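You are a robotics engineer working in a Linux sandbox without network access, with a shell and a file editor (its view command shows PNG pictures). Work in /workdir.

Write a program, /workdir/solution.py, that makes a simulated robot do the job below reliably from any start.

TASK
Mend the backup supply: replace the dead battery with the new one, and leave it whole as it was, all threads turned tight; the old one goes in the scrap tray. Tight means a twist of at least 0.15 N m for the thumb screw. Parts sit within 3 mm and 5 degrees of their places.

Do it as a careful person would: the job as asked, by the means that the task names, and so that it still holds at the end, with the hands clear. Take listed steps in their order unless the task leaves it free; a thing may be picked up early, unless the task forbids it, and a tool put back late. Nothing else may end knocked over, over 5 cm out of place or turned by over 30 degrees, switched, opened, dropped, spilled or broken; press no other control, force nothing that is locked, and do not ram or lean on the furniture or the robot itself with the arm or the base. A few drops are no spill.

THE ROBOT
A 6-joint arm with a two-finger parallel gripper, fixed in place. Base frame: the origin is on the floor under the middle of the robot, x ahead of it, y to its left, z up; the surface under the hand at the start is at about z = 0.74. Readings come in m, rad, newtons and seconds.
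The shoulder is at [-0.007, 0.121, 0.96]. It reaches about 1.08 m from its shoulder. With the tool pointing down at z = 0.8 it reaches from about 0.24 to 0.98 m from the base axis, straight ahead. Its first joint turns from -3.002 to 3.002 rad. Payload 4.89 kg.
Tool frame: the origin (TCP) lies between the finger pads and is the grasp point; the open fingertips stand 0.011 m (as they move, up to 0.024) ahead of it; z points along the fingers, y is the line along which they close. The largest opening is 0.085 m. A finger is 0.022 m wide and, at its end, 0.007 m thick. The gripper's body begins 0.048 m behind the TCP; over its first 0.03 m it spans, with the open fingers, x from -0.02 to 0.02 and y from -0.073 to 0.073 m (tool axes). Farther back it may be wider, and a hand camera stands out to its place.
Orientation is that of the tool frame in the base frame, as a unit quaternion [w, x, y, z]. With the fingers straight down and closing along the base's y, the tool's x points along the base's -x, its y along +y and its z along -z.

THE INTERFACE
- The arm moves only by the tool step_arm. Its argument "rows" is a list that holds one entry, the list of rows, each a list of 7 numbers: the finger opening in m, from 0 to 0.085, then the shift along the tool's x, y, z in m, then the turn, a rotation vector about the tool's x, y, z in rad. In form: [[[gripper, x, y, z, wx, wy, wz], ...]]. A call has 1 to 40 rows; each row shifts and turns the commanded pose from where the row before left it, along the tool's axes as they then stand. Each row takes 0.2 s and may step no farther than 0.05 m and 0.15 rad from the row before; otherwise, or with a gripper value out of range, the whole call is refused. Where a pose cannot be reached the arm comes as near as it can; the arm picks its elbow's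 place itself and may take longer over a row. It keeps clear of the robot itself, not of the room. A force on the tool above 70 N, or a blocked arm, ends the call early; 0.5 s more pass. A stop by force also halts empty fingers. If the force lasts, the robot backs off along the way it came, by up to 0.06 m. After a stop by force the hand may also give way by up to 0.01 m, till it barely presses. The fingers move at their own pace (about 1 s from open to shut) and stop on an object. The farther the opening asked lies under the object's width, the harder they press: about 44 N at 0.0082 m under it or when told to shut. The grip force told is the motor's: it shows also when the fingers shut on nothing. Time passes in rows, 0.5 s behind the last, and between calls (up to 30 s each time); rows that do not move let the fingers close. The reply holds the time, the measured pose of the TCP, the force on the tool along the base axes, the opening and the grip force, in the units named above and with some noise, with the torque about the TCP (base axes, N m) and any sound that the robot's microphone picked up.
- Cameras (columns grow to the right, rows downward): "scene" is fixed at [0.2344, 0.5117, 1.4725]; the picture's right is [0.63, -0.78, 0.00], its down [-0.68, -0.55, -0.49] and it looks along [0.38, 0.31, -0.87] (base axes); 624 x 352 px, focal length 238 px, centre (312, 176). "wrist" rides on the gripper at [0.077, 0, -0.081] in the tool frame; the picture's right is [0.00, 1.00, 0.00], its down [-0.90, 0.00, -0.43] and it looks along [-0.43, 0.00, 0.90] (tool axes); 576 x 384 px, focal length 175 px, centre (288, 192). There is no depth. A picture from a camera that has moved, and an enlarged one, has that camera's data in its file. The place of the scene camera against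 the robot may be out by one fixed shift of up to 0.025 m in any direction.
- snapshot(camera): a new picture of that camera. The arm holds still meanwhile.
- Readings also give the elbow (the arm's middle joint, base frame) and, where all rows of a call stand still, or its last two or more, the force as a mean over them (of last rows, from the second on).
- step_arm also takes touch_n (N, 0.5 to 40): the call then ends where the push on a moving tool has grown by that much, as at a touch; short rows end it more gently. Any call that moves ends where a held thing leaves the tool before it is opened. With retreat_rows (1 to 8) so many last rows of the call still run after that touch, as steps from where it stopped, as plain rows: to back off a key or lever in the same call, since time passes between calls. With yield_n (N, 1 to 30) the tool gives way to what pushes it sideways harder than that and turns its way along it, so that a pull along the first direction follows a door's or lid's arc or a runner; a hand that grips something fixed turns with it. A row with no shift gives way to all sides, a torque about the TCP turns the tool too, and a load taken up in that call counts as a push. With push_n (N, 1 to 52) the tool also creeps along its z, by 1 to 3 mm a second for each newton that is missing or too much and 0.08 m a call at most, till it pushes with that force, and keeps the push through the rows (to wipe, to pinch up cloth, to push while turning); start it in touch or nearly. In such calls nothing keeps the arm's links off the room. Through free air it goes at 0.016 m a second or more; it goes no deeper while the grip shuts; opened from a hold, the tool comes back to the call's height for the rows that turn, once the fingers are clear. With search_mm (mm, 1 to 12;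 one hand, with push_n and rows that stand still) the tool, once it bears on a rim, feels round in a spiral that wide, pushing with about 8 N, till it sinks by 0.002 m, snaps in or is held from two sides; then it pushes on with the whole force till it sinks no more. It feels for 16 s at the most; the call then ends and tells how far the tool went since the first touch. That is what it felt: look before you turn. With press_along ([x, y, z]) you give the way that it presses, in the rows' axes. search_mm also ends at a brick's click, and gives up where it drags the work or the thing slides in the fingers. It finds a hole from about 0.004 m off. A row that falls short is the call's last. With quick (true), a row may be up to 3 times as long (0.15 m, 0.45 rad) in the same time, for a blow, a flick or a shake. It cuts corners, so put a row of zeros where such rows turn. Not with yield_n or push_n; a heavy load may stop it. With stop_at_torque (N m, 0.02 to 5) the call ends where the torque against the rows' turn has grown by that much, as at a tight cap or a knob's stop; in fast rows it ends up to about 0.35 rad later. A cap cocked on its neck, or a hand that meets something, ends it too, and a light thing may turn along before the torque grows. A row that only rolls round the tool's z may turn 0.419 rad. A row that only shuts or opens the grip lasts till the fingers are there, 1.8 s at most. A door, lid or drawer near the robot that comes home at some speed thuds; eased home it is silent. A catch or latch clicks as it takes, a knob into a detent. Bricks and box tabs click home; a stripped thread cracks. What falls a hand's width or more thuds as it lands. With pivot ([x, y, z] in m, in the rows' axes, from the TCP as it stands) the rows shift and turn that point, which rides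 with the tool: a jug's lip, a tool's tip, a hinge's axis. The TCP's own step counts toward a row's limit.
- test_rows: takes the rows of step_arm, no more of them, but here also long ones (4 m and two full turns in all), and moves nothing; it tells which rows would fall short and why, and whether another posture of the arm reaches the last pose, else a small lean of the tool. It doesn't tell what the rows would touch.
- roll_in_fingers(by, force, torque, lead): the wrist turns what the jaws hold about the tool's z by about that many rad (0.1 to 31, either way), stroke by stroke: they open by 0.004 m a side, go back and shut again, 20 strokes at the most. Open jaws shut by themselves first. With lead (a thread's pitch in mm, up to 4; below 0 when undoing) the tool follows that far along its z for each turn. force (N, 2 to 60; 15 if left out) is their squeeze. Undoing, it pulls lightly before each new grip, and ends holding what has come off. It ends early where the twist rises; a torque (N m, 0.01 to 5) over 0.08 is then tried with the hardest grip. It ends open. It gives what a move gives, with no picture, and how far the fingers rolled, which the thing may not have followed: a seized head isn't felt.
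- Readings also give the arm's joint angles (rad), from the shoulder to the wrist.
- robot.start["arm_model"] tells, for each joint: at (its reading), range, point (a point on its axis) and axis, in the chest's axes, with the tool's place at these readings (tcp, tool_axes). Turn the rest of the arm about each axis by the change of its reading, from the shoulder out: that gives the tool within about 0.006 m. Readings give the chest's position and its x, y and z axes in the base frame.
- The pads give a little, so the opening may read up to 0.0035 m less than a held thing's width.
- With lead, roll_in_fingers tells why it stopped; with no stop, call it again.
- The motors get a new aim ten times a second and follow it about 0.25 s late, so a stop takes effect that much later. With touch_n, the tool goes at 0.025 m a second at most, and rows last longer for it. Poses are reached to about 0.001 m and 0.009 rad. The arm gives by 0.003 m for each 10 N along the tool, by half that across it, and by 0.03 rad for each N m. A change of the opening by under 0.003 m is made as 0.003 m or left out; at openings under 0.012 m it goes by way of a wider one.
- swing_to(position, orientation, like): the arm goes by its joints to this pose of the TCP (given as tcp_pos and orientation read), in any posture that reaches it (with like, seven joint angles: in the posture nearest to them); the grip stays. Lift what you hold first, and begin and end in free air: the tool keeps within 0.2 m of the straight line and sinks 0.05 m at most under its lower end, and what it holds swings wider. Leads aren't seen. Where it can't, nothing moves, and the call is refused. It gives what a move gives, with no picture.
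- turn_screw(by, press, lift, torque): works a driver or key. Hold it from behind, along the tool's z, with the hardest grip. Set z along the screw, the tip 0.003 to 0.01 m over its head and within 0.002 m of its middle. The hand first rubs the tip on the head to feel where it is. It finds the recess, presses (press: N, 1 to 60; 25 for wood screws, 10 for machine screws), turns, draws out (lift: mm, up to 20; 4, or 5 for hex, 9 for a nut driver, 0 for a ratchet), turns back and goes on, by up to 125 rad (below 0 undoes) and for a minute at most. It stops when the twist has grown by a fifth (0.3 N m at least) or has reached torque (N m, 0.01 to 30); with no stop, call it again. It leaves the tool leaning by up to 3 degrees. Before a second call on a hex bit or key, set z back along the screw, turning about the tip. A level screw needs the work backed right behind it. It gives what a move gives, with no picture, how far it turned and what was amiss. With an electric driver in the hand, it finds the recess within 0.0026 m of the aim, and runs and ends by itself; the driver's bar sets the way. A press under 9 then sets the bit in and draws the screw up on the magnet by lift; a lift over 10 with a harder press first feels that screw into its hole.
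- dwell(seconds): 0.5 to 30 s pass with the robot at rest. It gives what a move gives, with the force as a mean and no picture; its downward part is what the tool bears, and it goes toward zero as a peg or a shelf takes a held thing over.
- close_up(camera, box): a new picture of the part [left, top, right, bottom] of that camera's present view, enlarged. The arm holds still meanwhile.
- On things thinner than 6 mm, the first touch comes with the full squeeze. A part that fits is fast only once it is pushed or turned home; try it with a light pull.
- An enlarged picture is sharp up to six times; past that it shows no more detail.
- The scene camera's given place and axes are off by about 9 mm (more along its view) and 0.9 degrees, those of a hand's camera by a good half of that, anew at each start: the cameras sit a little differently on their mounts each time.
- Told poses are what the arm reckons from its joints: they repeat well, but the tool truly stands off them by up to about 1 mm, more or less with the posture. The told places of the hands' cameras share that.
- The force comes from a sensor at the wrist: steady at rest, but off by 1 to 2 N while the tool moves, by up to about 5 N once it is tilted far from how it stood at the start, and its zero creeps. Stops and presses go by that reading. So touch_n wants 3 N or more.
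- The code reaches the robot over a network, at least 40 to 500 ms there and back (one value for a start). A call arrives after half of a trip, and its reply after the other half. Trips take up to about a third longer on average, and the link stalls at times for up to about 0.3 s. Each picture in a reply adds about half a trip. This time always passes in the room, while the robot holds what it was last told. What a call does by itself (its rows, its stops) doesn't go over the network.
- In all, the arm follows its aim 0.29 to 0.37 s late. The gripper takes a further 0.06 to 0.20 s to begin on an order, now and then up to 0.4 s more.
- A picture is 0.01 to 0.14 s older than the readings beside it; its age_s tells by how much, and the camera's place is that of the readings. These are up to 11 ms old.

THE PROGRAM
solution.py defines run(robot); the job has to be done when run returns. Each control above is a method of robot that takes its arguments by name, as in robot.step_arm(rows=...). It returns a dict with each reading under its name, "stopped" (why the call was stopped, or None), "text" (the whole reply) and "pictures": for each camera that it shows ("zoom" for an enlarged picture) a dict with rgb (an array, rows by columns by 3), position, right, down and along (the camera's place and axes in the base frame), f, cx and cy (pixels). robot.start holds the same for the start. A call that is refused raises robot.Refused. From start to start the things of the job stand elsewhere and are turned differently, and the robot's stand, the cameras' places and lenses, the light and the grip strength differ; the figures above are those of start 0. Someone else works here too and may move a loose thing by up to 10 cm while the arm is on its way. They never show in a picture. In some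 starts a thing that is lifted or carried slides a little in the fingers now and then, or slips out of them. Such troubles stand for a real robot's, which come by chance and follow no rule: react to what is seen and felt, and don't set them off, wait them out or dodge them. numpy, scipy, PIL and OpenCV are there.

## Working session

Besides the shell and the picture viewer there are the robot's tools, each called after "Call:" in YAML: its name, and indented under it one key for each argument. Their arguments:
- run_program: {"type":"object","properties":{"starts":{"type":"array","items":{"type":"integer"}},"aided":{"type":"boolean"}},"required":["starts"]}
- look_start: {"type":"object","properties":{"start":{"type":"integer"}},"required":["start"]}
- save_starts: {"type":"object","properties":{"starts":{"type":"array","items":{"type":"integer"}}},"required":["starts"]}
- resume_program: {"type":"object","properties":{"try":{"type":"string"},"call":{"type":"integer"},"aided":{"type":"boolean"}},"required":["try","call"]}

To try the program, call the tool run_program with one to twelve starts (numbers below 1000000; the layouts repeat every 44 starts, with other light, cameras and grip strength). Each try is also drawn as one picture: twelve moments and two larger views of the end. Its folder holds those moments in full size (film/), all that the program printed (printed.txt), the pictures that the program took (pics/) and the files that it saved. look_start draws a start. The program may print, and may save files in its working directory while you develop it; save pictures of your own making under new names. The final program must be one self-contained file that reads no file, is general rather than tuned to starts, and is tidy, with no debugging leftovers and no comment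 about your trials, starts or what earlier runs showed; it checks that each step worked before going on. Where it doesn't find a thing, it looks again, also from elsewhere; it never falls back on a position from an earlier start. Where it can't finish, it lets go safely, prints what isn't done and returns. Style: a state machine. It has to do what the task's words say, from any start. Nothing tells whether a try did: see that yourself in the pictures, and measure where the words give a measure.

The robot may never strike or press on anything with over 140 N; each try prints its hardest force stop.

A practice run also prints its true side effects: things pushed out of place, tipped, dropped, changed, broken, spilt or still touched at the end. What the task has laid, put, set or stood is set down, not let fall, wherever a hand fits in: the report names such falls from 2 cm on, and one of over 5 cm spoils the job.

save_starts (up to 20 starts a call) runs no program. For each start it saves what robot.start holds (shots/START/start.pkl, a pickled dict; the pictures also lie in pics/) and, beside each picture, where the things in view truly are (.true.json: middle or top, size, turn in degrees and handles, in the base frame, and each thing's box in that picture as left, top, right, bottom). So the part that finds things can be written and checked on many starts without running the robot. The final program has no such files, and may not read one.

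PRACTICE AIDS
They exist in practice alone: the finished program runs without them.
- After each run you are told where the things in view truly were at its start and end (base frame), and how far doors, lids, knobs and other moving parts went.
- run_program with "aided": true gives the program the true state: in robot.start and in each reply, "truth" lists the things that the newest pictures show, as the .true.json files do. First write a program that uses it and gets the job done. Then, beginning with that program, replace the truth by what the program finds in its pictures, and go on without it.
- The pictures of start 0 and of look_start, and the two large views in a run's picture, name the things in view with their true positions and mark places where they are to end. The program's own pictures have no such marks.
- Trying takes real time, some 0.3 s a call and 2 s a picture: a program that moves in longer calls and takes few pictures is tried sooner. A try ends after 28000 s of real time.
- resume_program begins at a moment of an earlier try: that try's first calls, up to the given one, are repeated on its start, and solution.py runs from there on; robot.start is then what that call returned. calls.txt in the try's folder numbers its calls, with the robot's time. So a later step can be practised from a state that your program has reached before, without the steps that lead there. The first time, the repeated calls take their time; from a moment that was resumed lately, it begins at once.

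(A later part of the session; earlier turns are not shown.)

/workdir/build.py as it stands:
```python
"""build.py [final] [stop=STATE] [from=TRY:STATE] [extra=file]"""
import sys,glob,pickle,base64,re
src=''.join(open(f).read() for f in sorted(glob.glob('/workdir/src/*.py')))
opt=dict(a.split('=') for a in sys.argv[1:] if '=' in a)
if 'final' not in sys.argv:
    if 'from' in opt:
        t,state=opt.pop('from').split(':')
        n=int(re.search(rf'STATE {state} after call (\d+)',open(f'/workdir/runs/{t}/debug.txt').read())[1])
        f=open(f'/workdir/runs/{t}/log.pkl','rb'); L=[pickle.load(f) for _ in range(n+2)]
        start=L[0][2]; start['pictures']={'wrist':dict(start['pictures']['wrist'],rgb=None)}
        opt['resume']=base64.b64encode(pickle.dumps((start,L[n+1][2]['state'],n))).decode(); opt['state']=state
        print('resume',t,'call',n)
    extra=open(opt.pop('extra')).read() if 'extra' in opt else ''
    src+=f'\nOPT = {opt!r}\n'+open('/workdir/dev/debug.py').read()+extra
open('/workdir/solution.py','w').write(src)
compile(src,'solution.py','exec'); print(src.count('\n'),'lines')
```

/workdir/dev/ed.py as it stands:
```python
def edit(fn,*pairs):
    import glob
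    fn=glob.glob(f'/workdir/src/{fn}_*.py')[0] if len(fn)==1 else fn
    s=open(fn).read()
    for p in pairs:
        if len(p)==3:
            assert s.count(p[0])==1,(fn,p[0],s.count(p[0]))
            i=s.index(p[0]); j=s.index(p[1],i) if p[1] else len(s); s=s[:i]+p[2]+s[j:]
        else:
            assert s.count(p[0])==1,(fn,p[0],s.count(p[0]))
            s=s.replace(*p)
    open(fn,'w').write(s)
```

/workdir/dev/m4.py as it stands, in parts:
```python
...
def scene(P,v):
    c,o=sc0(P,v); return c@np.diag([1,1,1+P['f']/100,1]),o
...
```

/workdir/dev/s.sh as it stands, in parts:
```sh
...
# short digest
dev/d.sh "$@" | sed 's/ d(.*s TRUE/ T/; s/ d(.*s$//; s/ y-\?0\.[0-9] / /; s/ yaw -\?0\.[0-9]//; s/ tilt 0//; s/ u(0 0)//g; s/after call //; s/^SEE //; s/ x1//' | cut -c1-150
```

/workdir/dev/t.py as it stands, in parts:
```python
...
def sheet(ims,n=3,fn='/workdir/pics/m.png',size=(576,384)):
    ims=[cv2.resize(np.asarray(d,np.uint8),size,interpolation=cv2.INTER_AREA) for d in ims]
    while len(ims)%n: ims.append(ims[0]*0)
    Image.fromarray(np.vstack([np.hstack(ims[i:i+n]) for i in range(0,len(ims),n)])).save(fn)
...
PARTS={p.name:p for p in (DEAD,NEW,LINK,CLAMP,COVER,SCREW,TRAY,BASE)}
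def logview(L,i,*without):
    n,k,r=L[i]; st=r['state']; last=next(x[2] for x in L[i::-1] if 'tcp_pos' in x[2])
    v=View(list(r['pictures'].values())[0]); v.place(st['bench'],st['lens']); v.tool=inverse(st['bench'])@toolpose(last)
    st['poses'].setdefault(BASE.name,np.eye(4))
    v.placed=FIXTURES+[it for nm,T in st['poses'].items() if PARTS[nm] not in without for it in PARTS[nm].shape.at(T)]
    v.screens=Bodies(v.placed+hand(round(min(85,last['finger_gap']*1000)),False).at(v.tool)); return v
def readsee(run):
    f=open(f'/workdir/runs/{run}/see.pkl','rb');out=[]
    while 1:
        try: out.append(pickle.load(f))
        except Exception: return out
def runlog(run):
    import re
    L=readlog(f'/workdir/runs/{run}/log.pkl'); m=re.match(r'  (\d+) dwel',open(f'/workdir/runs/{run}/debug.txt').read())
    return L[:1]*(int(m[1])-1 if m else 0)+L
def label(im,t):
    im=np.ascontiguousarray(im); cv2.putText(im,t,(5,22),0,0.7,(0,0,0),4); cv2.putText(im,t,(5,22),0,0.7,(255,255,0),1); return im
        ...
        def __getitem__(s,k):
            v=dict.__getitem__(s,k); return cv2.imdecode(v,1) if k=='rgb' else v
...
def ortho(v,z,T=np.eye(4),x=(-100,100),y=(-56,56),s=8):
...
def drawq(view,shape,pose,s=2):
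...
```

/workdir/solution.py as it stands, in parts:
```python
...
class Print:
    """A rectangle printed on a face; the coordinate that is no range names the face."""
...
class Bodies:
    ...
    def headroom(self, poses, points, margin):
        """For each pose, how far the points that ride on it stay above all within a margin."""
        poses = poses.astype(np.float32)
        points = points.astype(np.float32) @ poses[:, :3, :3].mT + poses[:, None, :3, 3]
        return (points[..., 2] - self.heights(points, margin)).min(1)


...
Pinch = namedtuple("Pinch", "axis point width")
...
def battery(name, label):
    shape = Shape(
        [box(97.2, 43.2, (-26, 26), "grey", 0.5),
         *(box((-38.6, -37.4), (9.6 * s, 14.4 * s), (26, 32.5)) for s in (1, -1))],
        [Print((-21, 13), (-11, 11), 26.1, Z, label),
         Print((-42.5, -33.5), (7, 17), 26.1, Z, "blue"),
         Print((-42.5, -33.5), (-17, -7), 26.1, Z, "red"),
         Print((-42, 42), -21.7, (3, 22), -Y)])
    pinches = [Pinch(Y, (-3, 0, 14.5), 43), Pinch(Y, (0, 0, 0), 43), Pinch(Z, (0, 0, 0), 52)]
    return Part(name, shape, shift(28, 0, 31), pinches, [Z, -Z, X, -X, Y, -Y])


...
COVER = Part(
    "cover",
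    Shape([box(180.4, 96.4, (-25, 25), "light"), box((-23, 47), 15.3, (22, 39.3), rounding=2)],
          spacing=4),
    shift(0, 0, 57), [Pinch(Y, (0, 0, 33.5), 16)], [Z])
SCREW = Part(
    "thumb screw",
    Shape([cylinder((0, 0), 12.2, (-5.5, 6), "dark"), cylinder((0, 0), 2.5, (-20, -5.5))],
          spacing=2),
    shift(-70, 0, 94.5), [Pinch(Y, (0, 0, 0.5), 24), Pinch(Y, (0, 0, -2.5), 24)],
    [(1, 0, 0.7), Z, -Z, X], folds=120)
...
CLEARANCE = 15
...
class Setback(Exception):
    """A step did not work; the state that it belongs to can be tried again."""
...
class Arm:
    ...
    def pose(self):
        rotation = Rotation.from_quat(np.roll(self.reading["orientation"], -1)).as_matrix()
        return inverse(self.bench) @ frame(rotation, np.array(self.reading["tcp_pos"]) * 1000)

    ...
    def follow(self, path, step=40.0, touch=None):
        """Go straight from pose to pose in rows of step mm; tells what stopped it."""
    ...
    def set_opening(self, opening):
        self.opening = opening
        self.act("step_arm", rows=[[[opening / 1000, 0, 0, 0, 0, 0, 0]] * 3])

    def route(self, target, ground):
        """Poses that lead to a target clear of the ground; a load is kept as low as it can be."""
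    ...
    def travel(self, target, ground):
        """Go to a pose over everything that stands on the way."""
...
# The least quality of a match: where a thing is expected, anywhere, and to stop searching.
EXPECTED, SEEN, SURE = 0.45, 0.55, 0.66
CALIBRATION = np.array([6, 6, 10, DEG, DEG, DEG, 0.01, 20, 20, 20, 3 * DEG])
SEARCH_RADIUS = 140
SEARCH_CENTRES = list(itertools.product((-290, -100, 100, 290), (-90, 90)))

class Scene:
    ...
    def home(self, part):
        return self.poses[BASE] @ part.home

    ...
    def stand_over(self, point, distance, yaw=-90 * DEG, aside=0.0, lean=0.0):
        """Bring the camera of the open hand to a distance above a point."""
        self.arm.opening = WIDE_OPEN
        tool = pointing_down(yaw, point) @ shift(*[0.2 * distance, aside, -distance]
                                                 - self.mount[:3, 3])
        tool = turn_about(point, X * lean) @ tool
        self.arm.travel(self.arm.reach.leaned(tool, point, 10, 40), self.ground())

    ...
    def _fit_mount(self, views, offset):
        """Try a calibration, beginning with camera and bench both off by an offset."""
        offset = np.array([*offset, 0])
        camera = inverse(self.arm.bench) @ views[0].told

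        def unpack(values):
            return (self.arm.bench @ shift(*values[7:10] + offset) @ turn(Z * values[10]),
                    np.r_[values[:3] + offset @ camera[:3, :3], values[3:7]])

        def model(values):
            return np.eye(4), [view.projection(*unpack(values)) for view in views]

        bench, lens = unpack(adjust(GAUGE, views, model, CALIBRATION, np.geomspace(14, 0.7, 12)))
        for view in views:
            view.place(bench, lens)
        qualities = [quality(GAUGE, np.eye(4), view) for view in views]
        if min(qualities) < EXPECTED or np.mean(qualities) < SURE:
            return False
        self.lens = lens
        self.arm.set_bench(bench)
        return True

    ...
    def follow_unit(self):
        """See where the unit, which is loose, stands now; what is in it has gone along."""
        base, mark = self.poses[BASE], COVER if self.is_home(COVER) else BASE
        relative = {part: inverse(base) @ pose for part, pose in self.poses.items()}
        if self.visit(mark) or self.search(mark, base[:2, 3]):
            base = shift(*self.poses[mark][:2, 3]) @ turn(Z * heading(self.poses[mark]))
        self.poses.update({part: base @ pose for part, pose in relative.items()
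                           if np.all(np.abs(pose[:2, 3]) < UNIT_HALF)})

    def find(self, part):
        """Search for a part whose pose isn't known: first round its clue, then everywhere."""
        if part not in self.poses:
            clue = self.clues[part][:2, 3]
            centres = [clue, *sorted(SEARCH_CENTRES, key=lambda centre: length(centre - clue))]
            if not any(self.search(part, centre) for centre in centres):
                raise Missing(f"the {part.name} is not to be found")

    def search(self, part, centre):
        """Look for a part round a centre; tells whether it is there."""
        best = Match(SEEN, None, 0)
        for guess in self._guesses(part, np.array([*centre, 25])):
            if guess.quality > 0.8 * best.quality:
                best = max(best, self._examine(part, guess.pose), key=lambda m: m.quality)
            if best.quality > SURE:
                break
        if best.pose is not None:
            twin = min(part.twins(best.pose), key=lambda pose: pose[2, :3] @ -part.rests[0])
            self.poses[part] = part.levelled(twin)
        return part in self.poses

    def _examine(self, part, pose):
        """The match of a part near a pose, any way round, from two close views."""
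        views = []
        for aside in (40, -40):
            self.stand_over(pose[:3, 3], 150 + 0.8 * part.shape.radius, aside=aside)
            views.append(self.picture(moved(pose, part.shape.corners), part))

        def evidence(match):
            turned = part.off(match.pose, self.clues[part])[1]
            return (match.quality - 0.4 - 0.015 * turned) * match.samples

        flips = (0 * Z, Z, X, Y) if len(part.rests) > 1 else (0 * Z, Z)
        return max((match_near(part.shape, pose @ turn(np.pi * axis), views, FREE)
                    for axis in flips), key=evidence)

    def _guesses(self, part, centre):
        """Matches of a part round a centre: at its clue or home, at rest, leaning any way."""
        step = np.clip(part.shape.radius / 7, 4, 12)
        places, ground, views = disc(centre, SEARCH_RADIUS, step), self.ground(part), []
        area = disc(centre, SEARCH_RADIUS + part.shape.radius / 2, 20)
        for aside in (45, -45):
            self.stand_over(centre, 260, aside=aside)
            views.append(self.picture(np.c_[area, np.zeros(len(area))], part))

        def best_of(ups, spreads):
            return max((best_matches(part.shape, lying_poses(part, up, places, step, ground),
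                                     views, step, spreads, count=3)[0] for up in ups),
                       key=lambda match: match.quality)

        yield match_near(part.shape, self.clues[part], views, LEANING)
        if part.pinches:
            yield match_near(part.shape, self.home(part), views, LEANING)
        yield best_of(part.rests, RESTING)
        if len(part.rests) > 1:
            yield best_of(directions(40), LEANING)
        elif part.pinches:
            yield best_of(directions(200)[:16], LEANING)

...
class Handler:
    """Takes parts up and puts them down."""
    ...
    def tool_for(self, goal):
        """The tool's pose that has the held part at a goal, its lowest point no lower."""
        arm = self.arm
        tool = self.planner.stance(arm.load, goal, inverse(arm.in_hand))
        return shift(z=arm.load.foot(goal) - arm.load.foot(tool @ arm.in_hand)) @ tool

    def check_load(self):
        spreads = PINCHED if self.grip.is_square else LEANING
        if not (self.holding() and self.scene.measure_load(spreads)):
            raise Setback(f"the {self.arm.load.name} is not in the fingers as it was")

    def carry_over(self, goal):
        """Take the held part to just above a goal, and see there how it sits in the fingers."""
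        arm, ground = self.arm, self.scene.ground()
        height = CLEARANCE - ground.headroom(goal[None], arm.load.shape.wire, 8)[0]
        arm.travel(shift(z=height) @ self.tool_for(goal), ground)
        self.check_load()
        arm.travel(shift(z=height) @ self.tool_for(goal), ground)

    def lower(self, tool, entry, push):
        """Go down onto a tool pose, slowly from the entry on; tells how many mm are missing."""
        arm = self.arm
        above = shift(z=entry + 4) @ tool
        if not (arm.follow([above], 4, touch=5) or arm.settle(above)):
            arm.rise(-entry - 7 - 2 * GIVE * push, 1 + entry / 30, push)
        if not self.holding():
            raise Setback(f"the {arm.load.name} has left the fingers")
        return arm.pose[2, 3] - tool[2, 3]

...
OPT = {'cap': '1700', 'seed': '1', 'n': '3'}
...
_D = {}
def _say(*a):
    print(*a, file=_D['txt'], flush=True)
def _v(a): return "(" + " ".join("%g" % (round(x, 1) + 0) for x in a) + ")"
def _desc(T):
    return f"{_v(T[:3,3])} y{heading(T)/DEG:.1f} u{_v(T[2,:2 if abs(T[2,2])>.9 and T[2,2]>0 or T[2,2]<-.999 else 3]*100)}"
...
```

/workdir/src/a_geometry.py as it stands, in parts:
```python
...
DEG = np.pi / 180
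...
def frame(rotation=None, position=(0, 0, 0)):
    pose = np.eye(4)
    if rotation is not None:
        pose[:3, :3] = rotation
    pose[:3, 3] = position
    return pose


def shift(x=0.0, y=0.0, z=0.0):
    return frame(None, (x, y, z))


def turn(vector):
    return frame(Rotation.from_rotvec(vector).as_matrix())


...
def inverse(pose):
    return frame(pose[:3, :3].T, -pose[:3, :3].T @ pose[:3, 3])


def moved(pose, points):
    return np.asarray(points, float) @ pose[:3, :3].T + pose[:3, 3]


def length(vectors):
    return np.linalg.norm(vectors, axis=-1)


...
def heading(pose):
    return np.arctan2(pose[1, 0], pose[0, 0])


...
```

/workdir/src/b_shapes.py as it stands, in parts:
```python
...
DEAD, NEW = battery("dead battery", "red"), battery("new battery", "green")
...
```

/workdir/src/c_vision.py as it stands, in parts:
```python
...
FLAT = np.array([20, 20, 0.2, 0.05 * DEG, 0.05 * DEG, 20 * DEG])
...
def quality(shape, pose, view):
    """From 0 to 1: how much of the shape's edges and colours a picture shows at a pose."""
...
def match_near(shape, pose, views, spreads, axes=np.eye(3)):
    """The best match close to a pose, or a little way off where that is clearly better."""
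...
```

```bash
cd /workdir && cat > /tmp/v1.py <<'EOF'
exec(open('/workdir/dev/t.py').read())
ims=[]
for run,n in (('026_start54',178),('025_start48',136)):
    L=runlog(run); s=max((s for s in readsee(run) if s[0]==n),key=lambda s:s[5]); p=PARTS[s[1]]
    for i in [i for i in range(n,n-5,-1) if L[i][2]['pictures']][:2]:
        v=logview(L,i,p); ims.append(label(drawq(v,p.shape,s[4]),f'{run} {i} q{quality(p.shape,s[4],v):.2f}'))
sheet(ims,2,size=(640,426))
EOF
python /tmp/v1.py
```

```text
(no output)
```

View /workdir/pics/m.png

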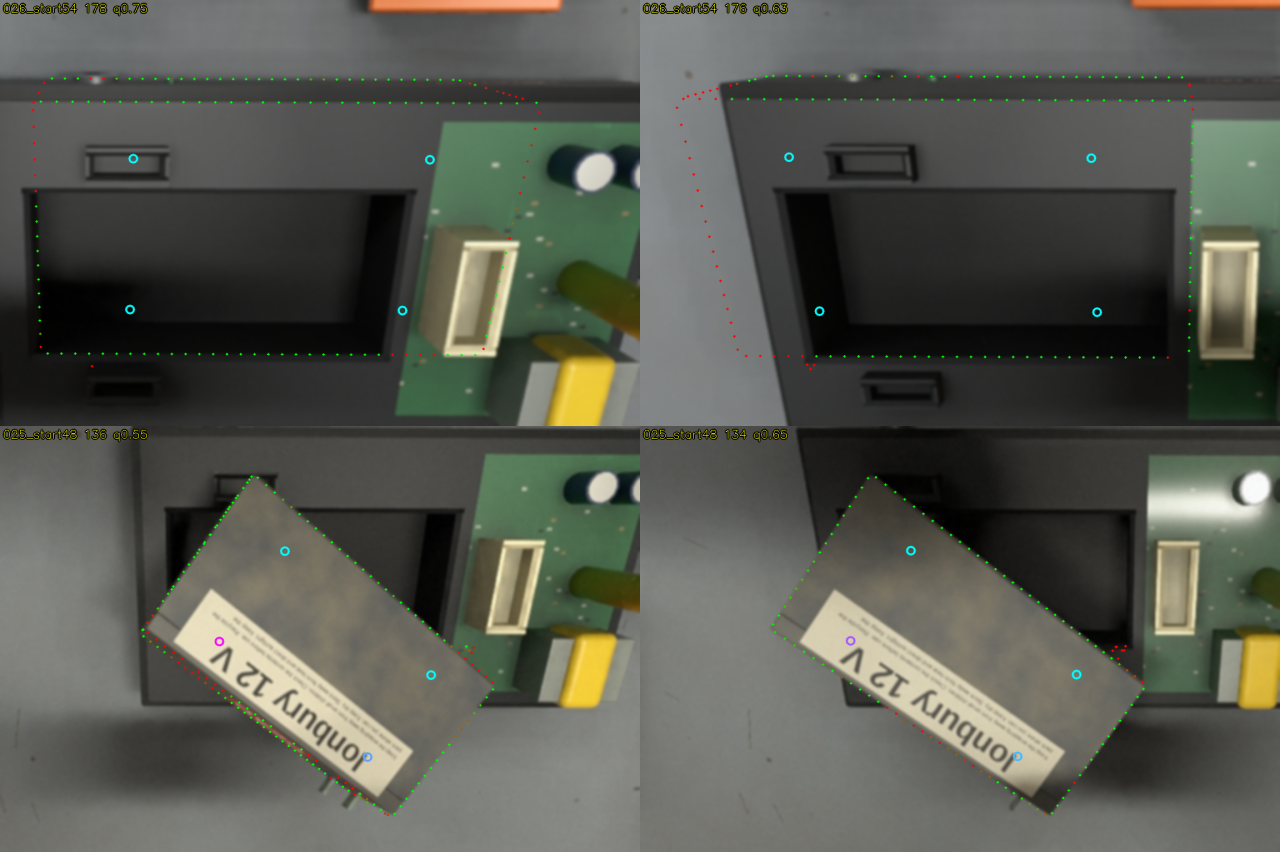

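```bash
cd /workdir && cat > /tmp/v2.py <<'EOF'
exec(open('/workdir/dev/t.py').read())
ims=[]
def face(v,T,s):
    F=T@frame(np.c_[X*-s,Z,Y*s]); return label(ortho(v,21.6,F,x=(-55,55),y=(-32,38),s=6),f'                    side {s}')
run='025_start48'; L=runlog(run); s=[s for s in readsee(run) if s[0]==136][1]
ims.append(face(logview(L,134,DEAD),s[4],-1))
best={1:[],-1:[]}
for run in ('026_start54','026_start55','026_start50','026_start56'):
    L=runlog(run)
    for i,(n,k,r) in enumerate(L):
        t=next((t for t in (r.get('truth') or []) if t['name']=='new battery'),None)
        if i>30 and r['pictures'] and t and not t['tilt'] and not r['state']['load']:
            B=r['state']['bench']; T=shift(*moved(inverse(B),np.array(t['centre'])*1000)*[1,1,0]+Z*26)@turn(Z*(t['yaw']*DEG-heading(B)))
            p=r['pictures']['zoom']; e=moved(inverse(B@T),np.array(dict.__getitem__(p,'position'))*1000)
            b=t['box']
            if b[0]>3 and b[1]>3 and b[2]<570 and b[3]<380: best[int(np.sign(e[1]))].append(((abs(e[1])-22)/length(e)**2*p['f'],run,i,T))
for sd,k in ((-1,1),(1,2)):
    for _,run,i,T in sorted(best[sd],key=lambda b:-b[0])[:k]:
        v=logview(runlog(run),i,NEW); m=match_near(NEW.shape,T,[v],FLAT); print(run,i,_,m.quality); ims.append(face(v,m.pose,sd))
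sheet(ims,2,size=(660,420))
EOF
python /tmp/v2.py
```

```text
Traceback (most recent call last):
  File "/tmp/v2.py", line 15, in <module>
    b=t['box']
      ~^^^^^^^
KeyError: 'box'
```

View /workdir/pics/m.png

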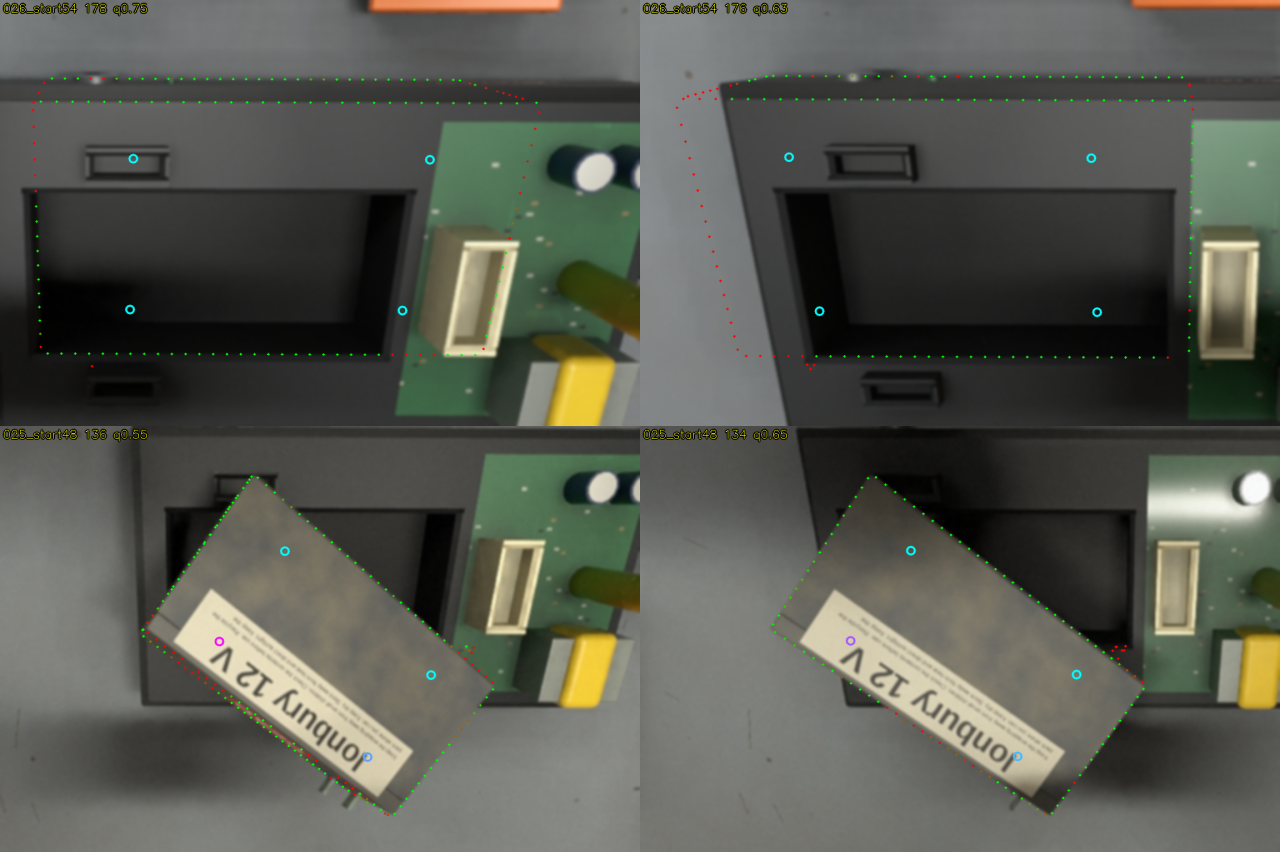

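```bash
cd /workdir && python - <<'EOF'
s=open('/tmp/v2.py').read()
s=s.replace("b=t['box']","q=(moved(B@T,NEW.shape.corners)-np.array(p['position'])*1000)@np.c_[p['right'],p['down'],p['along']]; q=q[:,:2]/q[:,2:]*p['f']+[p['cx'],p['cy']]; b=np.r_[q.min(0),q.max(0)]")
open('/tmp/v2.py','w').write(s)
EOF
python /tmp/v2.py
```

```text
026_start54 298 0.9145910935250736 0.5575739799057444
026_start55 506 1.219437116631913 0.7367228311412735
026_start55 472 1.2185626030354624 0.7455769800579384
```

View /workdir/pics/m.png

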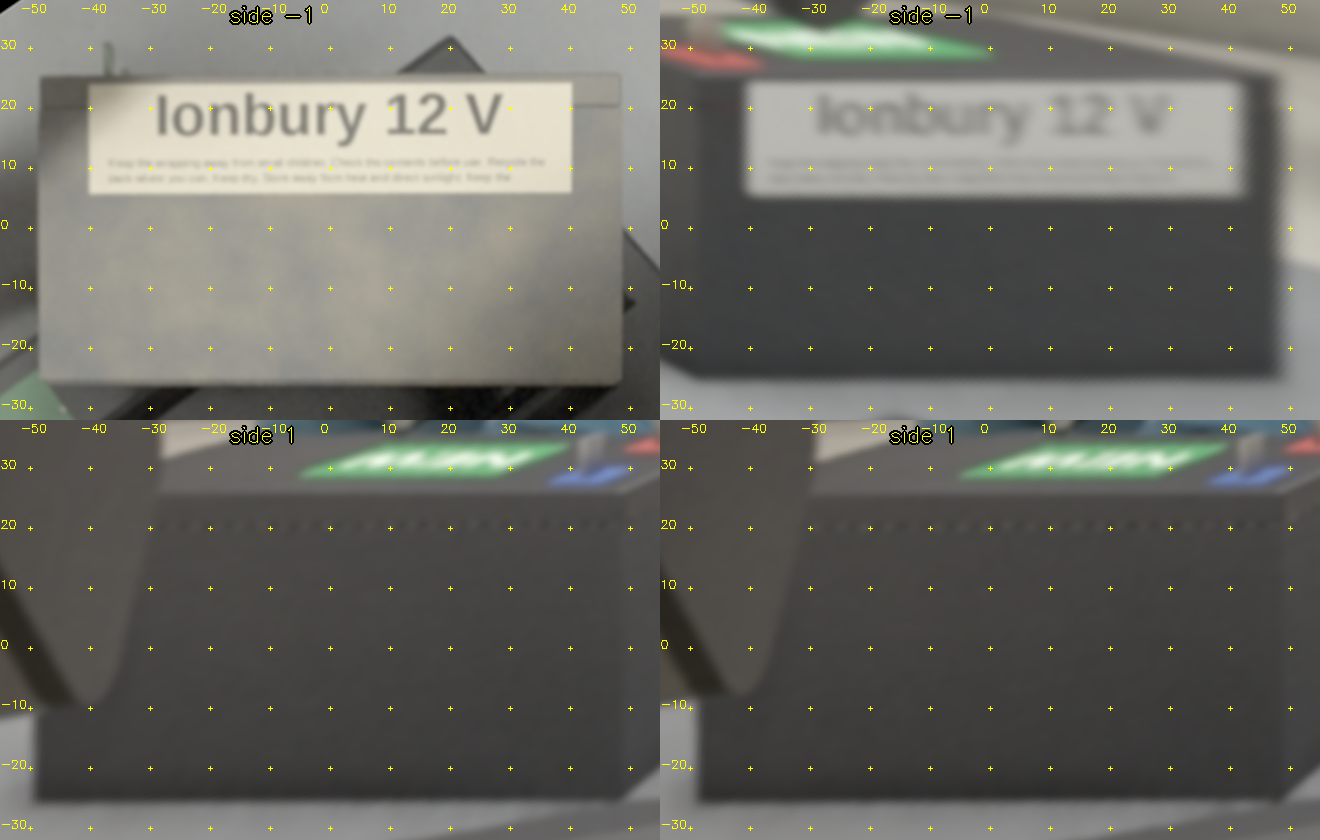

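```bash
cd /workdir && for r in runs/019* runs/025* runs/026*; do awk '/STATE LOOSEN/{exit} /new battery x2/{n=$2; q=substr($6,3); if(n!=p||q>m)m=q; p=n} END{printf "%s ",m}' $r/debug.txt; done; echo
cat > /tmp/e9.py <<'EOF'
exec(open('/workdir/dev/ed.py').read())
edit('b',('Print((-42, 42), -21.7, (3, 22), -Y)','Print((-40.5, 40.5), -21.7, (5.7, 24.5), -Y)'),
('''Pinch(Y, (0, 0, 0), 43), Pinch(Z, (0, 0, 0), 52)]''','''Pinch(Y, (0, 0, 0), 43), Pinch(Z, (0, 0, 0), 52)]
    for s in (1, -1):
        pinches += [Pinch(Y, (24 * s, 0, 21), 43), Pinch(Z, (0, 18 * s, 0), 52)]'''))
edit('e',('EXPECTED, SEEN, SURE = 0.45, 0.55, 0.66','EXPECTED, SEEN, SURE = 0.45, 0.55, 0.7'),
('np.mean(qualities) < SURE','np.mean(qualities) < 0.66'),
('self.search(mark, base[:2, 3])','self.search(mark, [base[:2, 3]])'),
('if not any(self.search(part, centre) for centre in centres):','if not self.search(part, centres):'),
('''    def search(self, part, centre):
        """Look for a part round a centre; tells whether it is there."""''','''    def search(self, part, centres):
        """Look for a part round one centre after the other; tells whether it was found."""'''),
('for guess in self._guesses(part, np.array([*centre, 25])):','''for guess in itertools.chain(*(self._guesses(part, np.array([*centre, 25]))
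                                       for centre in centres)):'''),
('''        for aside in (40, -40):
            self.stand_over(pose[:3, 3], 150 + 0.8 * part.shape.radius, aside=aside)
''','''        for aside, lean in TWO_VIEWS:
            self.stand_over(pose[:3, 3], 150 + 0.8 * part.shape.radius, aside=aside, lean=lean)
'''),
('''        for aside in (45, -45):
            self.stand_over(centre, 260, aside=aside)
''','''        for aside, lean in TWO_VIEWS:
            self.stand_over(centre, 260, aside=aside, lean=lean)
'''),
('SEARCH_RADIUS = 140\n','TWO_VIEWS = ((40, 16 * DEG), (-40, 0))\nSEARCH_RADIUS = 140\n'))
edit('f',('''    def carry_over(''','''    def lower(''','''    def hover(self, goal):
        """Take the held part to just above a goal."""
        arm, ground = self.arm, self.scene.ground()
        height = CLEARANCE - ground.headroom(goal[None], arm.load.shape.wire, 8)[0]
        arm.travel(shift(z=height) @ self.tool_for(goal), ground)

    def carry_over(self, goal):
        """Hover over a goal, and correct for how the part is seen to sit in the fingers there.

        The cover passes over the unit lengthwise, where it would not roll over if it fell.
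        """
        arm = self.arm
        if arm.load is COVER:
            start = arm.pose @ arm.in_hand
            self.hover(shift(x=max(start[0, 3], goal[0, 3], key=abs)) @ self.scene.home(COVER))
        self.hover(goal)
        self.check_load()
        self.hover(goal)

'''))
EOF
python /tmp/e9.py
cat > dev/x_drop.py <<'EOF'
_hv = Handler.hover
def _hover(self, goal):
    arm = self.arm; part = arm.load
    if 'rng' not in _D:
        _D['rng'] = np.random.default_rng(int(abs(self.scene.lens[0]) * 1e6) + int(OPT.get('seed', 0)))
        pool = [int(c) for c in OPT.get('pool', '01234567')]
        _D['which'] = set(_D['rng'].choice(pool, int(OPT.get('n', 2)), replace=False)); _D['seen'] = []
    rng, st = _D['rng'], _D['job'].state
    if st not in _D['seen'] and part is not SCREW:
        _D['seen'].append(st)
        if len(_D['seen']) - 1 in _D['which']:
            ground = self.scene.ground()
            height = CLEARANCE - ground.headroom(goal[None], part.shape.wire, 8)[0]
            path = arm.route(shift(z=height) @ self.tool_for(goal), ground)
            arm.follow(path[:rng.integers(3, len(path) - 1)], 25)
            _say('INJECT', part.name, _desc(arm.pose @ arm.in_hand)); print('INJECT', part.name, _v((arm.pose @ arm.in_hand)[:3, 3].round()))
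            o = arm.opening; arm.set_opening(min(85, o + 24)); arm.set_opening(o)
            raise Setback('')
    return _hv(self, goal)
Handler.hover = _hover
import builtins
def print(*a, **k):
    if 'file' not in k and str(a[0]).startswith('Setback'):
        a = [a[0].split(':', 1)[1]]
        if len(a[0]) < 4: return
    if 'file' not in k: a = [str(x)[:60] for x in a]
    builtins.print(*a, **k)
EOF
python build.py extra=dev/x_drop.py cap=1500 seed=2 n=3 pool=0047; sed -i "s/'pool': '0047'/'pool': '047'/" solution.py
```

```text
0.95 0.82 0.97 0.89 0.86 0.80 0.95 0.83 0.81 0.84 0.96 0.94 0.88 0.85 0.90 0.78 0.92 0.84 0.93 0.95 0.95 
1823 lines
```

Call:
run_program:
  starts: [57,58,59,60,61,62]
  aided: true

```text
start 57: the program ran to its end; ended at 1518 s after 425 calls; force stops 0; side effects: none; picture: runs/027_start57/film.png
truly, at the start (base frame, m): new battery middle [0.841, 0.51, 0.781], turned -138.0 degrees; supply cover middle [0.566, 0.601, 0.816], turned -45.0 degrees; thumb screw middle [0.516, 0.651, 0.835], turned -45.0 degrees; ups scrap top [0.449, 0.831, 0.756], turned -45.0 degrees
truly, at the end (base frame, m): new battery middle [0.586, 0.582, 0.786], turned -45.0 degrees; supply cover middle [0.365, 0.711, 0.784], turned -45.0 degrees; terminal link middle [0.549, 0.618, 0.813], turned -45.0 degrees; battery clamp middle [0.603, 0.564, 0.807], turned -45.0 degrees; thumb screw middle [0.003, 0.761, 0.752], turned -140.0 degrees; dead battery middle [0.433, 0.815, 0.785], turned -44.0 degrees; ups scrap top [0.449, 0.831, 0.756], turned -45.0 degrees; blue staff t-shirt middle [0.921, 0.252, 0.782], its own corners (two of the hem, then the upper outer ends) [[0.853, 0.183, 0.742], [0.908, 0.277,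 0.741], [0.951, 0.108, 0.753], [0.822, 0.248, 0.741]], the middle of its top edge [1.014, 0.311, 0.745], 12% lying open; backup supply unit middle [0.566, 0.601, 0.791], turned -45.0 degrees; grey job board middle [0.573, 0.608, 0.746], turned -45.0 degrees
INJECT cover (-154 0 117)
INJECT new battery (67 20 85)
INJECT cover (-220 -49 83)
TIME CAP

start 58: the program ran to its end; ended at 1513 s after 437 calls; force stops 0; side effects: ups screw on the floor; picture: runs/027_start58/film.png
truly, at the start (base frame, m): new battery middle [0.729, 0.357, 0.781], turned -67.0 degrees; supply cover middle [0.495, 0.53, 0.816], turned -45.0 degrees; thumb screw middle [0.445, 0.58, 0.835], turned -45.0 degrees; ups scrap top [0.378, 0.76, 0.756], turned -45.0 degrees; backup supply unit middle [0.495, 0.53, 0.791], turned -45.0 degrees; grey job board middle [0.502, 0.537, 0.746], turned -45.0 degrees; blue staff t-shirt middle [0.843, 0.185, 0.784], its own corners (two of the hem, then the upper outer ends) [[0.782, 0.113, 0.743], [0.837, 0.205, 0.742], [0.877, 0.037, 0.752], [0.752, 0.178, 0.741]], the middle of its top edge [0.943, 0.24, 0.745], 12% lying open
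truly, at the end (base frame, m): new battery middle [0.515, 0.51, 0.786], turned -45.0 degrees; supply cover middle [0.294, 0.64, 0.784], turned -45.0 degrees; terminal link middle [0.478, 0.547, 0.813], turned -45.0 degrees; battery clamp middle [0.532, 0.493, 0.807], turned -45.0 degrees; dead battery middle [0.378, 0.761, 0.785], turned -45.0 degrees; ups scrap top [0.378, 0.76, 0.756], turned -45.0 degrees; backup supply unit middle [0.495, 0.53, 0.791], turned -45.0 degrees; grey job board middle [0.502, 0.537, 0.746], turned -45.0 degrees; backup supply leaflet middle [0.698, 0.739, 0.873], turned -46.0 degrees; scrap tray middle [0.378, 0.76, 0.767], turned -45.0 degrees
INJECT cover (-176 0 118)
INJECT new battery (158 21 75)
INJECT cover (-219 0 71)
TIME CAP

start 59: the program ran to its end; ended at 1168 s after 374 calls; force stops 0; side effects: none; picture: runs/027_start59/film.png
truly, at the start (base frame, m): new battery middle [0.926, 0.441, 0.781], turned -38.0 degrees; supply cover middle [0.601, 0.566, 0.816], turned -45.0 degrees; thumb screw middle [0.552, 0.615, 0.835], turned -45.0 degrees; ups scrap top [0.484, 0.795, 0.756], turned -45.0 degrees
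truly, at the end (base frame, m): supply cover middle [0.601, 0.565, 0.817], turned -45.0 degrees; thumb screw middle [0.551, 0.615, 0.835], turned -31.0 degrees; dead battery middle [0.497, 0.783, 0.785], turned -45.0 degrees; ups scrap top [0.484, 0.796, 0.756], turned -45.0 degrees; backup supply unit middle [0.601, 0.566, 0.791], turned -45.0 degrees; grey job board middle [0.608, 0.573, 0.746], turned -45.0 degrees; scrap tray middle [0.484, 0.796, 0.767], turned -45.0 degrees; backup supply leaflet middle [0.792, 0.788, 0.873], turned -47.0 degrees
INJECT cover (-155 -1 118)
INJECT new battery (271 64 42)
INJECT cover (-221 -17 70)
 the place for the thumb screw does not take it.
The supply is mended.

start 60: the program ran to its end; ended at 955 s after 276 calls; force stops 0; side effects: none; picture: runs/027_start60/film.png
truly, at the start (base frame, m): new battery middle [0.764, 0.489, 0.781], turned -169.0 degrees; supply cover middle [0.566, 0.672, 0.816], turned -45.0 degrees; thumb screw middle [0.516, 0.721, 0.835], turned -45.0 degrees; ups scrap top [0.449, 0.902, 0.756], turned -45.0 degrees
truly, at the end (base frame, m): supply cover middle [0.566, 0.672, 0.817], turned -45.0 degrees; thumb screw middle [0.516, 0.721, 0.835], turned -18.0 degrees; dead battery middle [0.445, 0.873, 0.785], turned 133.0 degrees; ups scrap top [0.449, 0.902, 0.756], turned -45.0 degrees; backup supply unit middle [0.566, 0.672, 0.791], turned -45.0 degrees; grey job board middle [0.573, 0.679, 0.746], turned -45.0 degrees; scrap tray middle [0.449, 0.902, 0.767], turned -45.0 degrees; backup supply leaflet middle [0.774, 0.883, 0.873], turned -46.0 degrees
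INJECT cover (-45 1 113)
INJECT new battery (74 1 86)
INJECT cover (-220 -31 100)
The supply is mended.

start 61: the program ran to its end; ended at 1521 s after 486 calls; force stops 0; side effects: none; picture: runs/027_start61/film.png
truly, at the start (base frame, m): new battery middle [0.838, 0.48, 0.781], turned 66.0 degrees; supply cover middle [0.601, 0.566, 0.816], turned -45.0 degrees; thumb screw middle [0.552, 0.615, 0.835], turned -45.0 degrees; ups scrap top [0.484, 0.795, 0.756], turned -45.0 degrees
truly, at the end (base frame, m): supply cover middle [0.601, 0.566, 0.817], turned -45.0 degrees; thumb screw middle [0.532, 0.511, 0.764], turned -117.0 degrees; dead battery middle [0.496, 0.783, 0.785], turned 135.0 degrees; ups scrap top [0.484, 0.796, 0.756], turned -45.0 degrees; backup supply unit middle [0.601, 0.566, 0.791], turned -45.0 degrees; grey job board middle [0.608, 0.573, 0.746], turned -45.0 degrees; scrap tray middle [0.484, 0.796, 0.767], turned -45.0 degrees; backup supply leaflet middle [0.806, 0.763, 0.873], turned -44.0 degrees
INJECT cover (-89 0 113)
 the hand did not get where it should: stopped in row 21: th
INJECT new battery (59 11 87)
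INJECT cover (-220 -32 70)
 the fingers cannot get at the thumb screw.
 the fingers cannot get at the thumb screw.
TIME CAP

start 62: the program ran to its end; ended at 1482 s after 604 calls; force stops 0; side effects: none; picture: runs/027_start62/film.png
truly, at the start (base frame, m): new battery middle [0.73, 0.443, 0.781], turned 29.0 degrees; supply cover middle [0.53, 0.566, 0.816], turned -45.0 degrees; thumb screw middle [0.481, 0.615, 0.835], turned -45.0 degrees; ups scrap top [0.413, 0.796, 0.756], turned -45.0 degrees; backup supply unit middle [0.53, 0.566, 0.791], turned -45.0 degrees; grey job board middle [0.537, 0.573, 0.746], turned -45.0 degrees
truly, at the end (base frame, m): supply cover middle [0.53, 0.566, 0.817], turned -45.0 degrees; thumb screw middle [0.615, 0.38, 0.765], turned -5.0 degrees; dead battery middle [0.414, 0.795, 0.785], turned -45.0 degrees; ups scrap top [0.413, 0.796, 0.756], turned -45.0 degrees; backup supply unit middle [0.53, 0.566, 0.791], turned -45.0 degrees; grey job board middle [0.537, 0.573, 0.746], turned -45.0 degrees; blue staff t-shirt middle [0.878, 0.22, 0.784], its own corners (two of the hem, then the upper outer ends) [[0.818, 0.149, 0.743], [0.873, 0.241, 0.742], [0.912, 0.072, 0.752], [0.788, 0.214, 0.741]], the middle of its top edge [0.978, 0.276, 0.745], 12% lying open; backup supply leaflet middle [0.694, 0.81, 0.873], turned -46.0 degrees
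INJECT cover (-22 0 112)
INJECT new battery (208 49 42)
INJECT cover (-219 -42 69)
 the place for the thumb screw does not take it.
 the place for the thumb screw does not take it.
 the place for the thumb screw does not take it.
 the place for the thumb screw does not take it.
 the place for the thumb screw does not take it.
 the place for the thumb screw does not take it.
Not done: set the thumb screw on its thread; tighten the thu
```

```bash
cd /workdir; grep -B3 -m1 "SETBACK the hand" runs/027_start61/debug.txt | cut -c1-190; n=$(grep -n -m1 "SETBACK the place" runs/027_start62/debug.txt | cut -d: -f1); head -$n runs/027_start62/debug.txt | grep -A100 "STATE FIT_SCREW" | grep -v x2 | grep -A22 -m1 PLAN | sed 's/ d(.*s TRUE/ T/; s/thumb screw//; s/the force on the tool.*/TOUCH/' | cut -c1-140
```

```text
  107 step9T30 t=397.9 (-291.8 -66.6 92.3) y48.2 u(-32.4 0.1 -94.6) F(0.8 -0.4 -1) gap=23.9/34.6
SEE 108 thumb screw x1 q=0.79 (-297.9 -72.8 72.1) y52.9 u(47.4 -7 87.8) d(-2.3 -1.9 -2.6) a(-4.6 -1.2 2.4) 0.6s TRUE (-293.3 -68.1 67.9) yaw 57.1 tilt 29
  109 step29 t=403.4 (45.4 -85.2 66) y12.6 u(3.3 1.3) F(-0.1 -0.4 -0.3) gap=10.5/0.1 stopped in row 21: the held thing left the tool; the commanded pose is now the measured one
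SETBACK the hand did not get where it should: stopped in row 21: the held thing left the tool; the commanded pose is now the measured one
PLAN  grip (9.7 0 21.2) y0.0 u(-17.4 0 -98.5) open 42 goal (-69.9 0.6 94.5) y-0.2 u(0 0) 0.2s
  295 step17 t=871.8 (-119.1 60.6 59) y-174.0 u(-17.1 0.1 -98.5) F(-0.1 -1.3 -0.7) gap=42.0/0.0
SEE 296  x1 q=0.96 (-102.9 62.8 5.9) y160.8 u(0 0) T (-103.4 62.8 12.6) yaw -32.9 tilt 180
  297 step5 t=874.5 (-117.5 67.7 59) y160.7 u(-17.1 0.2 -98.5) F(-0.3 -1.3 -1.9) gap=42.0/0.0
  298 step12T5 t=877.6 (-112.2 66 27.5) y160.7 u(-17.3 0.3 -98.5) F(0 -0.8 -1.3) gap=42.0/0.2
  299 step3 t=879.6 (-112.2 66 27.5) y160.7 u(-17.1 0.2 -98.5) F(-0.1 -0.9 -1.2) gap=24.0/29.9
  300 step9T30 t=882.2 (-112.2 65.8 40.9) y160.7 u(-17 0.3 -98.5) F(0.3 -0.7 -2.2) gap=24.0/29.6
SEE 301  x1 q=0.82 (-100.4 61.9 17.3) y161.4 u(-1.1 -2.9) T (-102.7 63.5 25.6) yaw -32.9 tilt 180
  302 step34 t=890.7 (-58.2 0 141.7) y-1.0 u(-15.5 -1.8 -98.8) F(0.2 -0.2 -1) gap=24.0/29.3
  303 step2 t=891.9 (-58 -0.1 140.6) y-0.9 u(-15.7 -2.8 -98.7) F(-0.1 -0.4 -0.8) gap=24.0/29.5
SEE 304  x1 q=0.79 (-71 1.2 117) y-0.6 u(-0.4 -1.9) T (-67.9 0.6 125.6) yaw 166.1 tilt 178
  305 step2 t=894.1 (-57 -1.4 140.8) y-0.3 u(-14.9 -4.6 -98.8) F(-0.5 -0.4 -0.1) gap=24.0/29.0
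  306 step4T5 t=895.7 (-57.3 -0.2 130.3) y-0.3 u(-14.9 -4.6 -98.8) F(0 -0.3 -0.7) gap=24.0/30.5
  307 step15T4 t=899.4 (-57.5 -1.2 112.9) y-0.3 u(-14.9 -4.6 -98.8) F(0.4 -1.1 -0.7) gap=24.0/29.8
  308 step4 t=901.0 (-57.5 -1.2 121.1) y-0.3 u(-14.9 -4.6 -98.8) F(0.6 -0.4 -1.7) gap=24.0/29.5
SEE 309  x1 q=0.73 (-69.8 0.2 97.4) y-0.2 u(0.9 -0.1) T (-67.2 -0.1 105.6) yaw 166.1 tilt 177
  310 step4T5 t=903.6 (-57.5 -1.4 130.1) y-0.3 u(-15.8 -4.6 -98.6) F(0.3 -0.4 -0.9) gap=24.0/29.8
  311 step15T4 t=907.4 (-57.5 -1.4 113.7) y-0.3 u(-15.8 -4.6 -98.6) F(0.2 -0.5 -0.7) gap=24.0/30.4
  312 step4 t=909.0 (-57.4 -1.3 121.3) y-0.3 u(-15.8 -4.6 -98.6) F(-0.4 -0.2 -0.9) gap=24.0/29.9
SEE 313  x1 q=0.73 (-70.4 -0.1 97.6) y0.4 u(-1.5 -1.8) T (-67.2 -0.1 106.6) yaw 166.1 tilt 177
  314 step2 t=911.3 (-55.6 -1.8 121.3) y-0.7 u(-15 -6.6 -98.7) F(0.6 0.1 -1.1) gap=24.0/29.9
  315 step4T5 t=912.8 (-55.7 -1.6 129.6) y-0.7 u(-15 -6.6 -98.7) F(0.3 -0.3 -1.1) gap=24.0/29.6
  316 step15T4 t=916.6 (-55.8 -1.5 112.4) y-0.7 u(-15 -6.6 -98.7) F(0.2 -0.4 -0.7) gap=24.0/29.9
```

```bash
cd /workdir && grep -B5 "grip (9.7 0 21.2)" runs/027_start62/debug.txt | head -5 | sed 's/ d(.*//' ; grep -B4 -m1 "cannot get" runs/027_start61/debug.txt | sed 's/ d(.*s TRUE/ T/'| cut -c1-150; sed -i "s/for run,n in .*/for run,n in [(a.split(':')[0],int(a.split(':')[1])) for a in sys.argv[1:]]:/; s/s=max((s for s in readsee(run) if s\[0\]==n),key=lambda s:s\[5\])/s=[s for s in readsee(run) if s[0]==n][3]/; s/640,426/480,320/" /tmp/v1.py; python /tmp/v1.py 027_start62:294
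```

```text
  291 step17 t=862.9 (0.3 30 209.2) y-89.9 u(-0.3 -0.3) F(-0.1 -0.8 -1.1) gap=85.1/0.1
SEE 292 cover x1 q=0.94 (0.1 0.4 56.8) y-0.2 u(0 0.1)
STATE FIT_SCREW after call 292
  293 step10 t=866.6 (-102.8 107.2 90) y-89.9 u(-0.3 -0.3) F(0.4 -1.3 -1.2) gap=85.1/0.2
SEE 294 thumb screw x1 q=0.87 (-103.7 62.6 6.2) y-173.9 u(4.4 1.2)
STATE FIT_SCREW after call 362
  363 step9 t=1085.5 (-16.2 -47.5 96.3) y-89.9 u(-0.2 -0.5) F(-0.9 -0.1 -0.4) gap=85.3/0.1
  364 step2 t=1086.6 (-16.5 -47.5 97.5) y-89.9 u(-0.2 -0.5) F(-0.8 0.4 -0.3) gap=85.3/0.1
SEE 365 thumb screw x1 q=0.72 (-17 -88.6 8.2) y123.1 u(100 -1.1 -0.3) T (-10.4 -87.5 11.9) yaw -71.9 tilt 90
SETBACK the fingers cannot get at the thumb screwTraceback (most recent call last):
  File "/tmp/v1.py", line 4, in <module>
    L=runlog(run); s=[s for s in readsee(run) if s[0]==n][3]; p=PARTS[s[1]]
                     ~~~~~~~~~~~~~~~~~~~~~~~~~~~~~~~~~~~~^^^
IndexError: list index out of range
```

```bash
cd /workdir && grep "SEE.*thumb" runs/027_start62/debug.txt | awk '$2<294' | tail -8 | sed 's/ d(.*s TRUE/ T/; s/thumb screw//' | cut -c1-130; n=$(grep "SEE.*thumb" runs/027_start62/debug.txt | awk '$2<294{n=$2} END{print n}'); m=$(grep "SEE.*thumb.*x2" runs/027_start61/debug.txt | awk '$2<365{n=$2} END{print n}');  grep "SEE $m " runs/027_start61/debug.txt | sed 's/ d(.*s TRUE/ T/; s/thumb screw//' | cut -c1-130; python /tmp/v1.py 027_start62:$n 027_start61:$m
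```

```text
SEE 117  x2 q=0.41 (-103.5 62.6 6.7) y125.7 u(63.7 47.2 -61) T (-102.7 62.1 12.6) yaw -32.9 tilt 180
SEE 117  x2 q=0.42 (-103.5 62.6 6.5) y-25.5 u(-25.3 -76.5 -59.2) T (-102.7 62.1 12.6) yaw -32.9 tilt 180
SEE 121  x2 q=0.00 (-289.4 -63.6 58.7) y-0.1 u(0 0) T (-102.7 62.1 12.6) yaw -32.9 tilt 180
SEE 121  x2 q=0.22 (-70.2 -5.8 93.4) y11.9 u(0 15.6) T (-102.7 62.1 12.6) yaw -32.9 tilt 180
SEE 125  x2 q=0.89 (-103.3 62.9 6) y21.1 u(-0.6 0.2) T (-102.7 62.1 12.6) yaw -32.9 tilt 180
SEE 125  x2 q=0.88 (-103.3 62.9 6) y-158.9 u(0.6 -0.2) T (-102.7 62.1 12.6) yaw -32.9 tilt 180
SEE 125  x2 q=0.69 (-103.3 62.9 6.6) y21.7 u(0.8 0.1) T (-102.7 62.1 12.6) yaw -32.9 tilt 180
SEE 125  x2 q=0.69 (-103.3 62.9 6.6) y-158.4 u(-0.9 -0.1) T (-102.7 62.1 12.6) yaw -32.9 tilt 180
SEE 182  x2 q=0.00 (44.4 -85.3 43.9) y19.7 u(75.5 -9.4 64.8) T (-10.4 -87.5 11.9) yaw -71.9 tilt 90
SEE 182  x2 q=0.00 (-70.1 0 94.5) y-0.0 u(0 0) T (-10.4 -87.5 11.9) yaw -71.9 tilt 90Traceback (most recent call last):
  File "/tmp/v1.py", line 4, in <module>
    L=runlog(run); s=[s for s in readsee(run) if s[0]==n][3]; p=PARTS[s[1]]
                     ~~~~~~~~~~~~~~~~~~~~~~~~~~~~~~~~~~~~^^^
IndexError: list index out of range
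```

```bash
cd /workdir && grep "SEE 186 " runs/027_start61/debug.txt | sed 's/ d(.*s TRUE/ T/; s/thumb screw//' | cut -c1-130;  m=$(grep "SEE.*thumb.*x2" runs/027_start61/debug.txt | awk '{c[$2]++; if(c[$2]==4 && substr($6,3)>0.5){print $2; exit}}'); grep "SEE $m " runs/027_start61/debug.txt | sed 's/ d(.*s TRUE/ T/; s/thumb screw//' | cut -c1-130; python /tmp/v1.py 027_start62:125 027_start61:$m
```

```text
SEE 186 battery clamp x1 q=0.96 (51.7 0.8 58.1) y-89.9 u(0 0) T (51.7 0.3 54.9) yaw 0.1 tilt 0
SEE 101  x2 q=0.93 (-294.9 -70.8 60.5) y3.2 u(38.6 34.4 85.6) T (-293.3 -68.1 52.9) yaw 63.1 tilt 31
SEE 101  x2 q=0.93 (-294.9 -70.8 60.5) y-177.0 u(-38.4 -34.6 85.6) T (-293.3 -68.1 52.9) yaw 63.1 tilt 31
SEE 101  x2 q=0.64 (-295.1 -71.1 60.9) y-13.5 u(26.4 -43.1 -86.3) T (-293.3 -68.1 52.9) yaw 63.1 tilt 31
SEE 101  x2 q=0.65 (-295.1 -71.1 60.9) y-176.0 u(-38.5 32.8 -86.2) T (-293.3 -68.1 52.9) yaw 63.1 tilt 31
```

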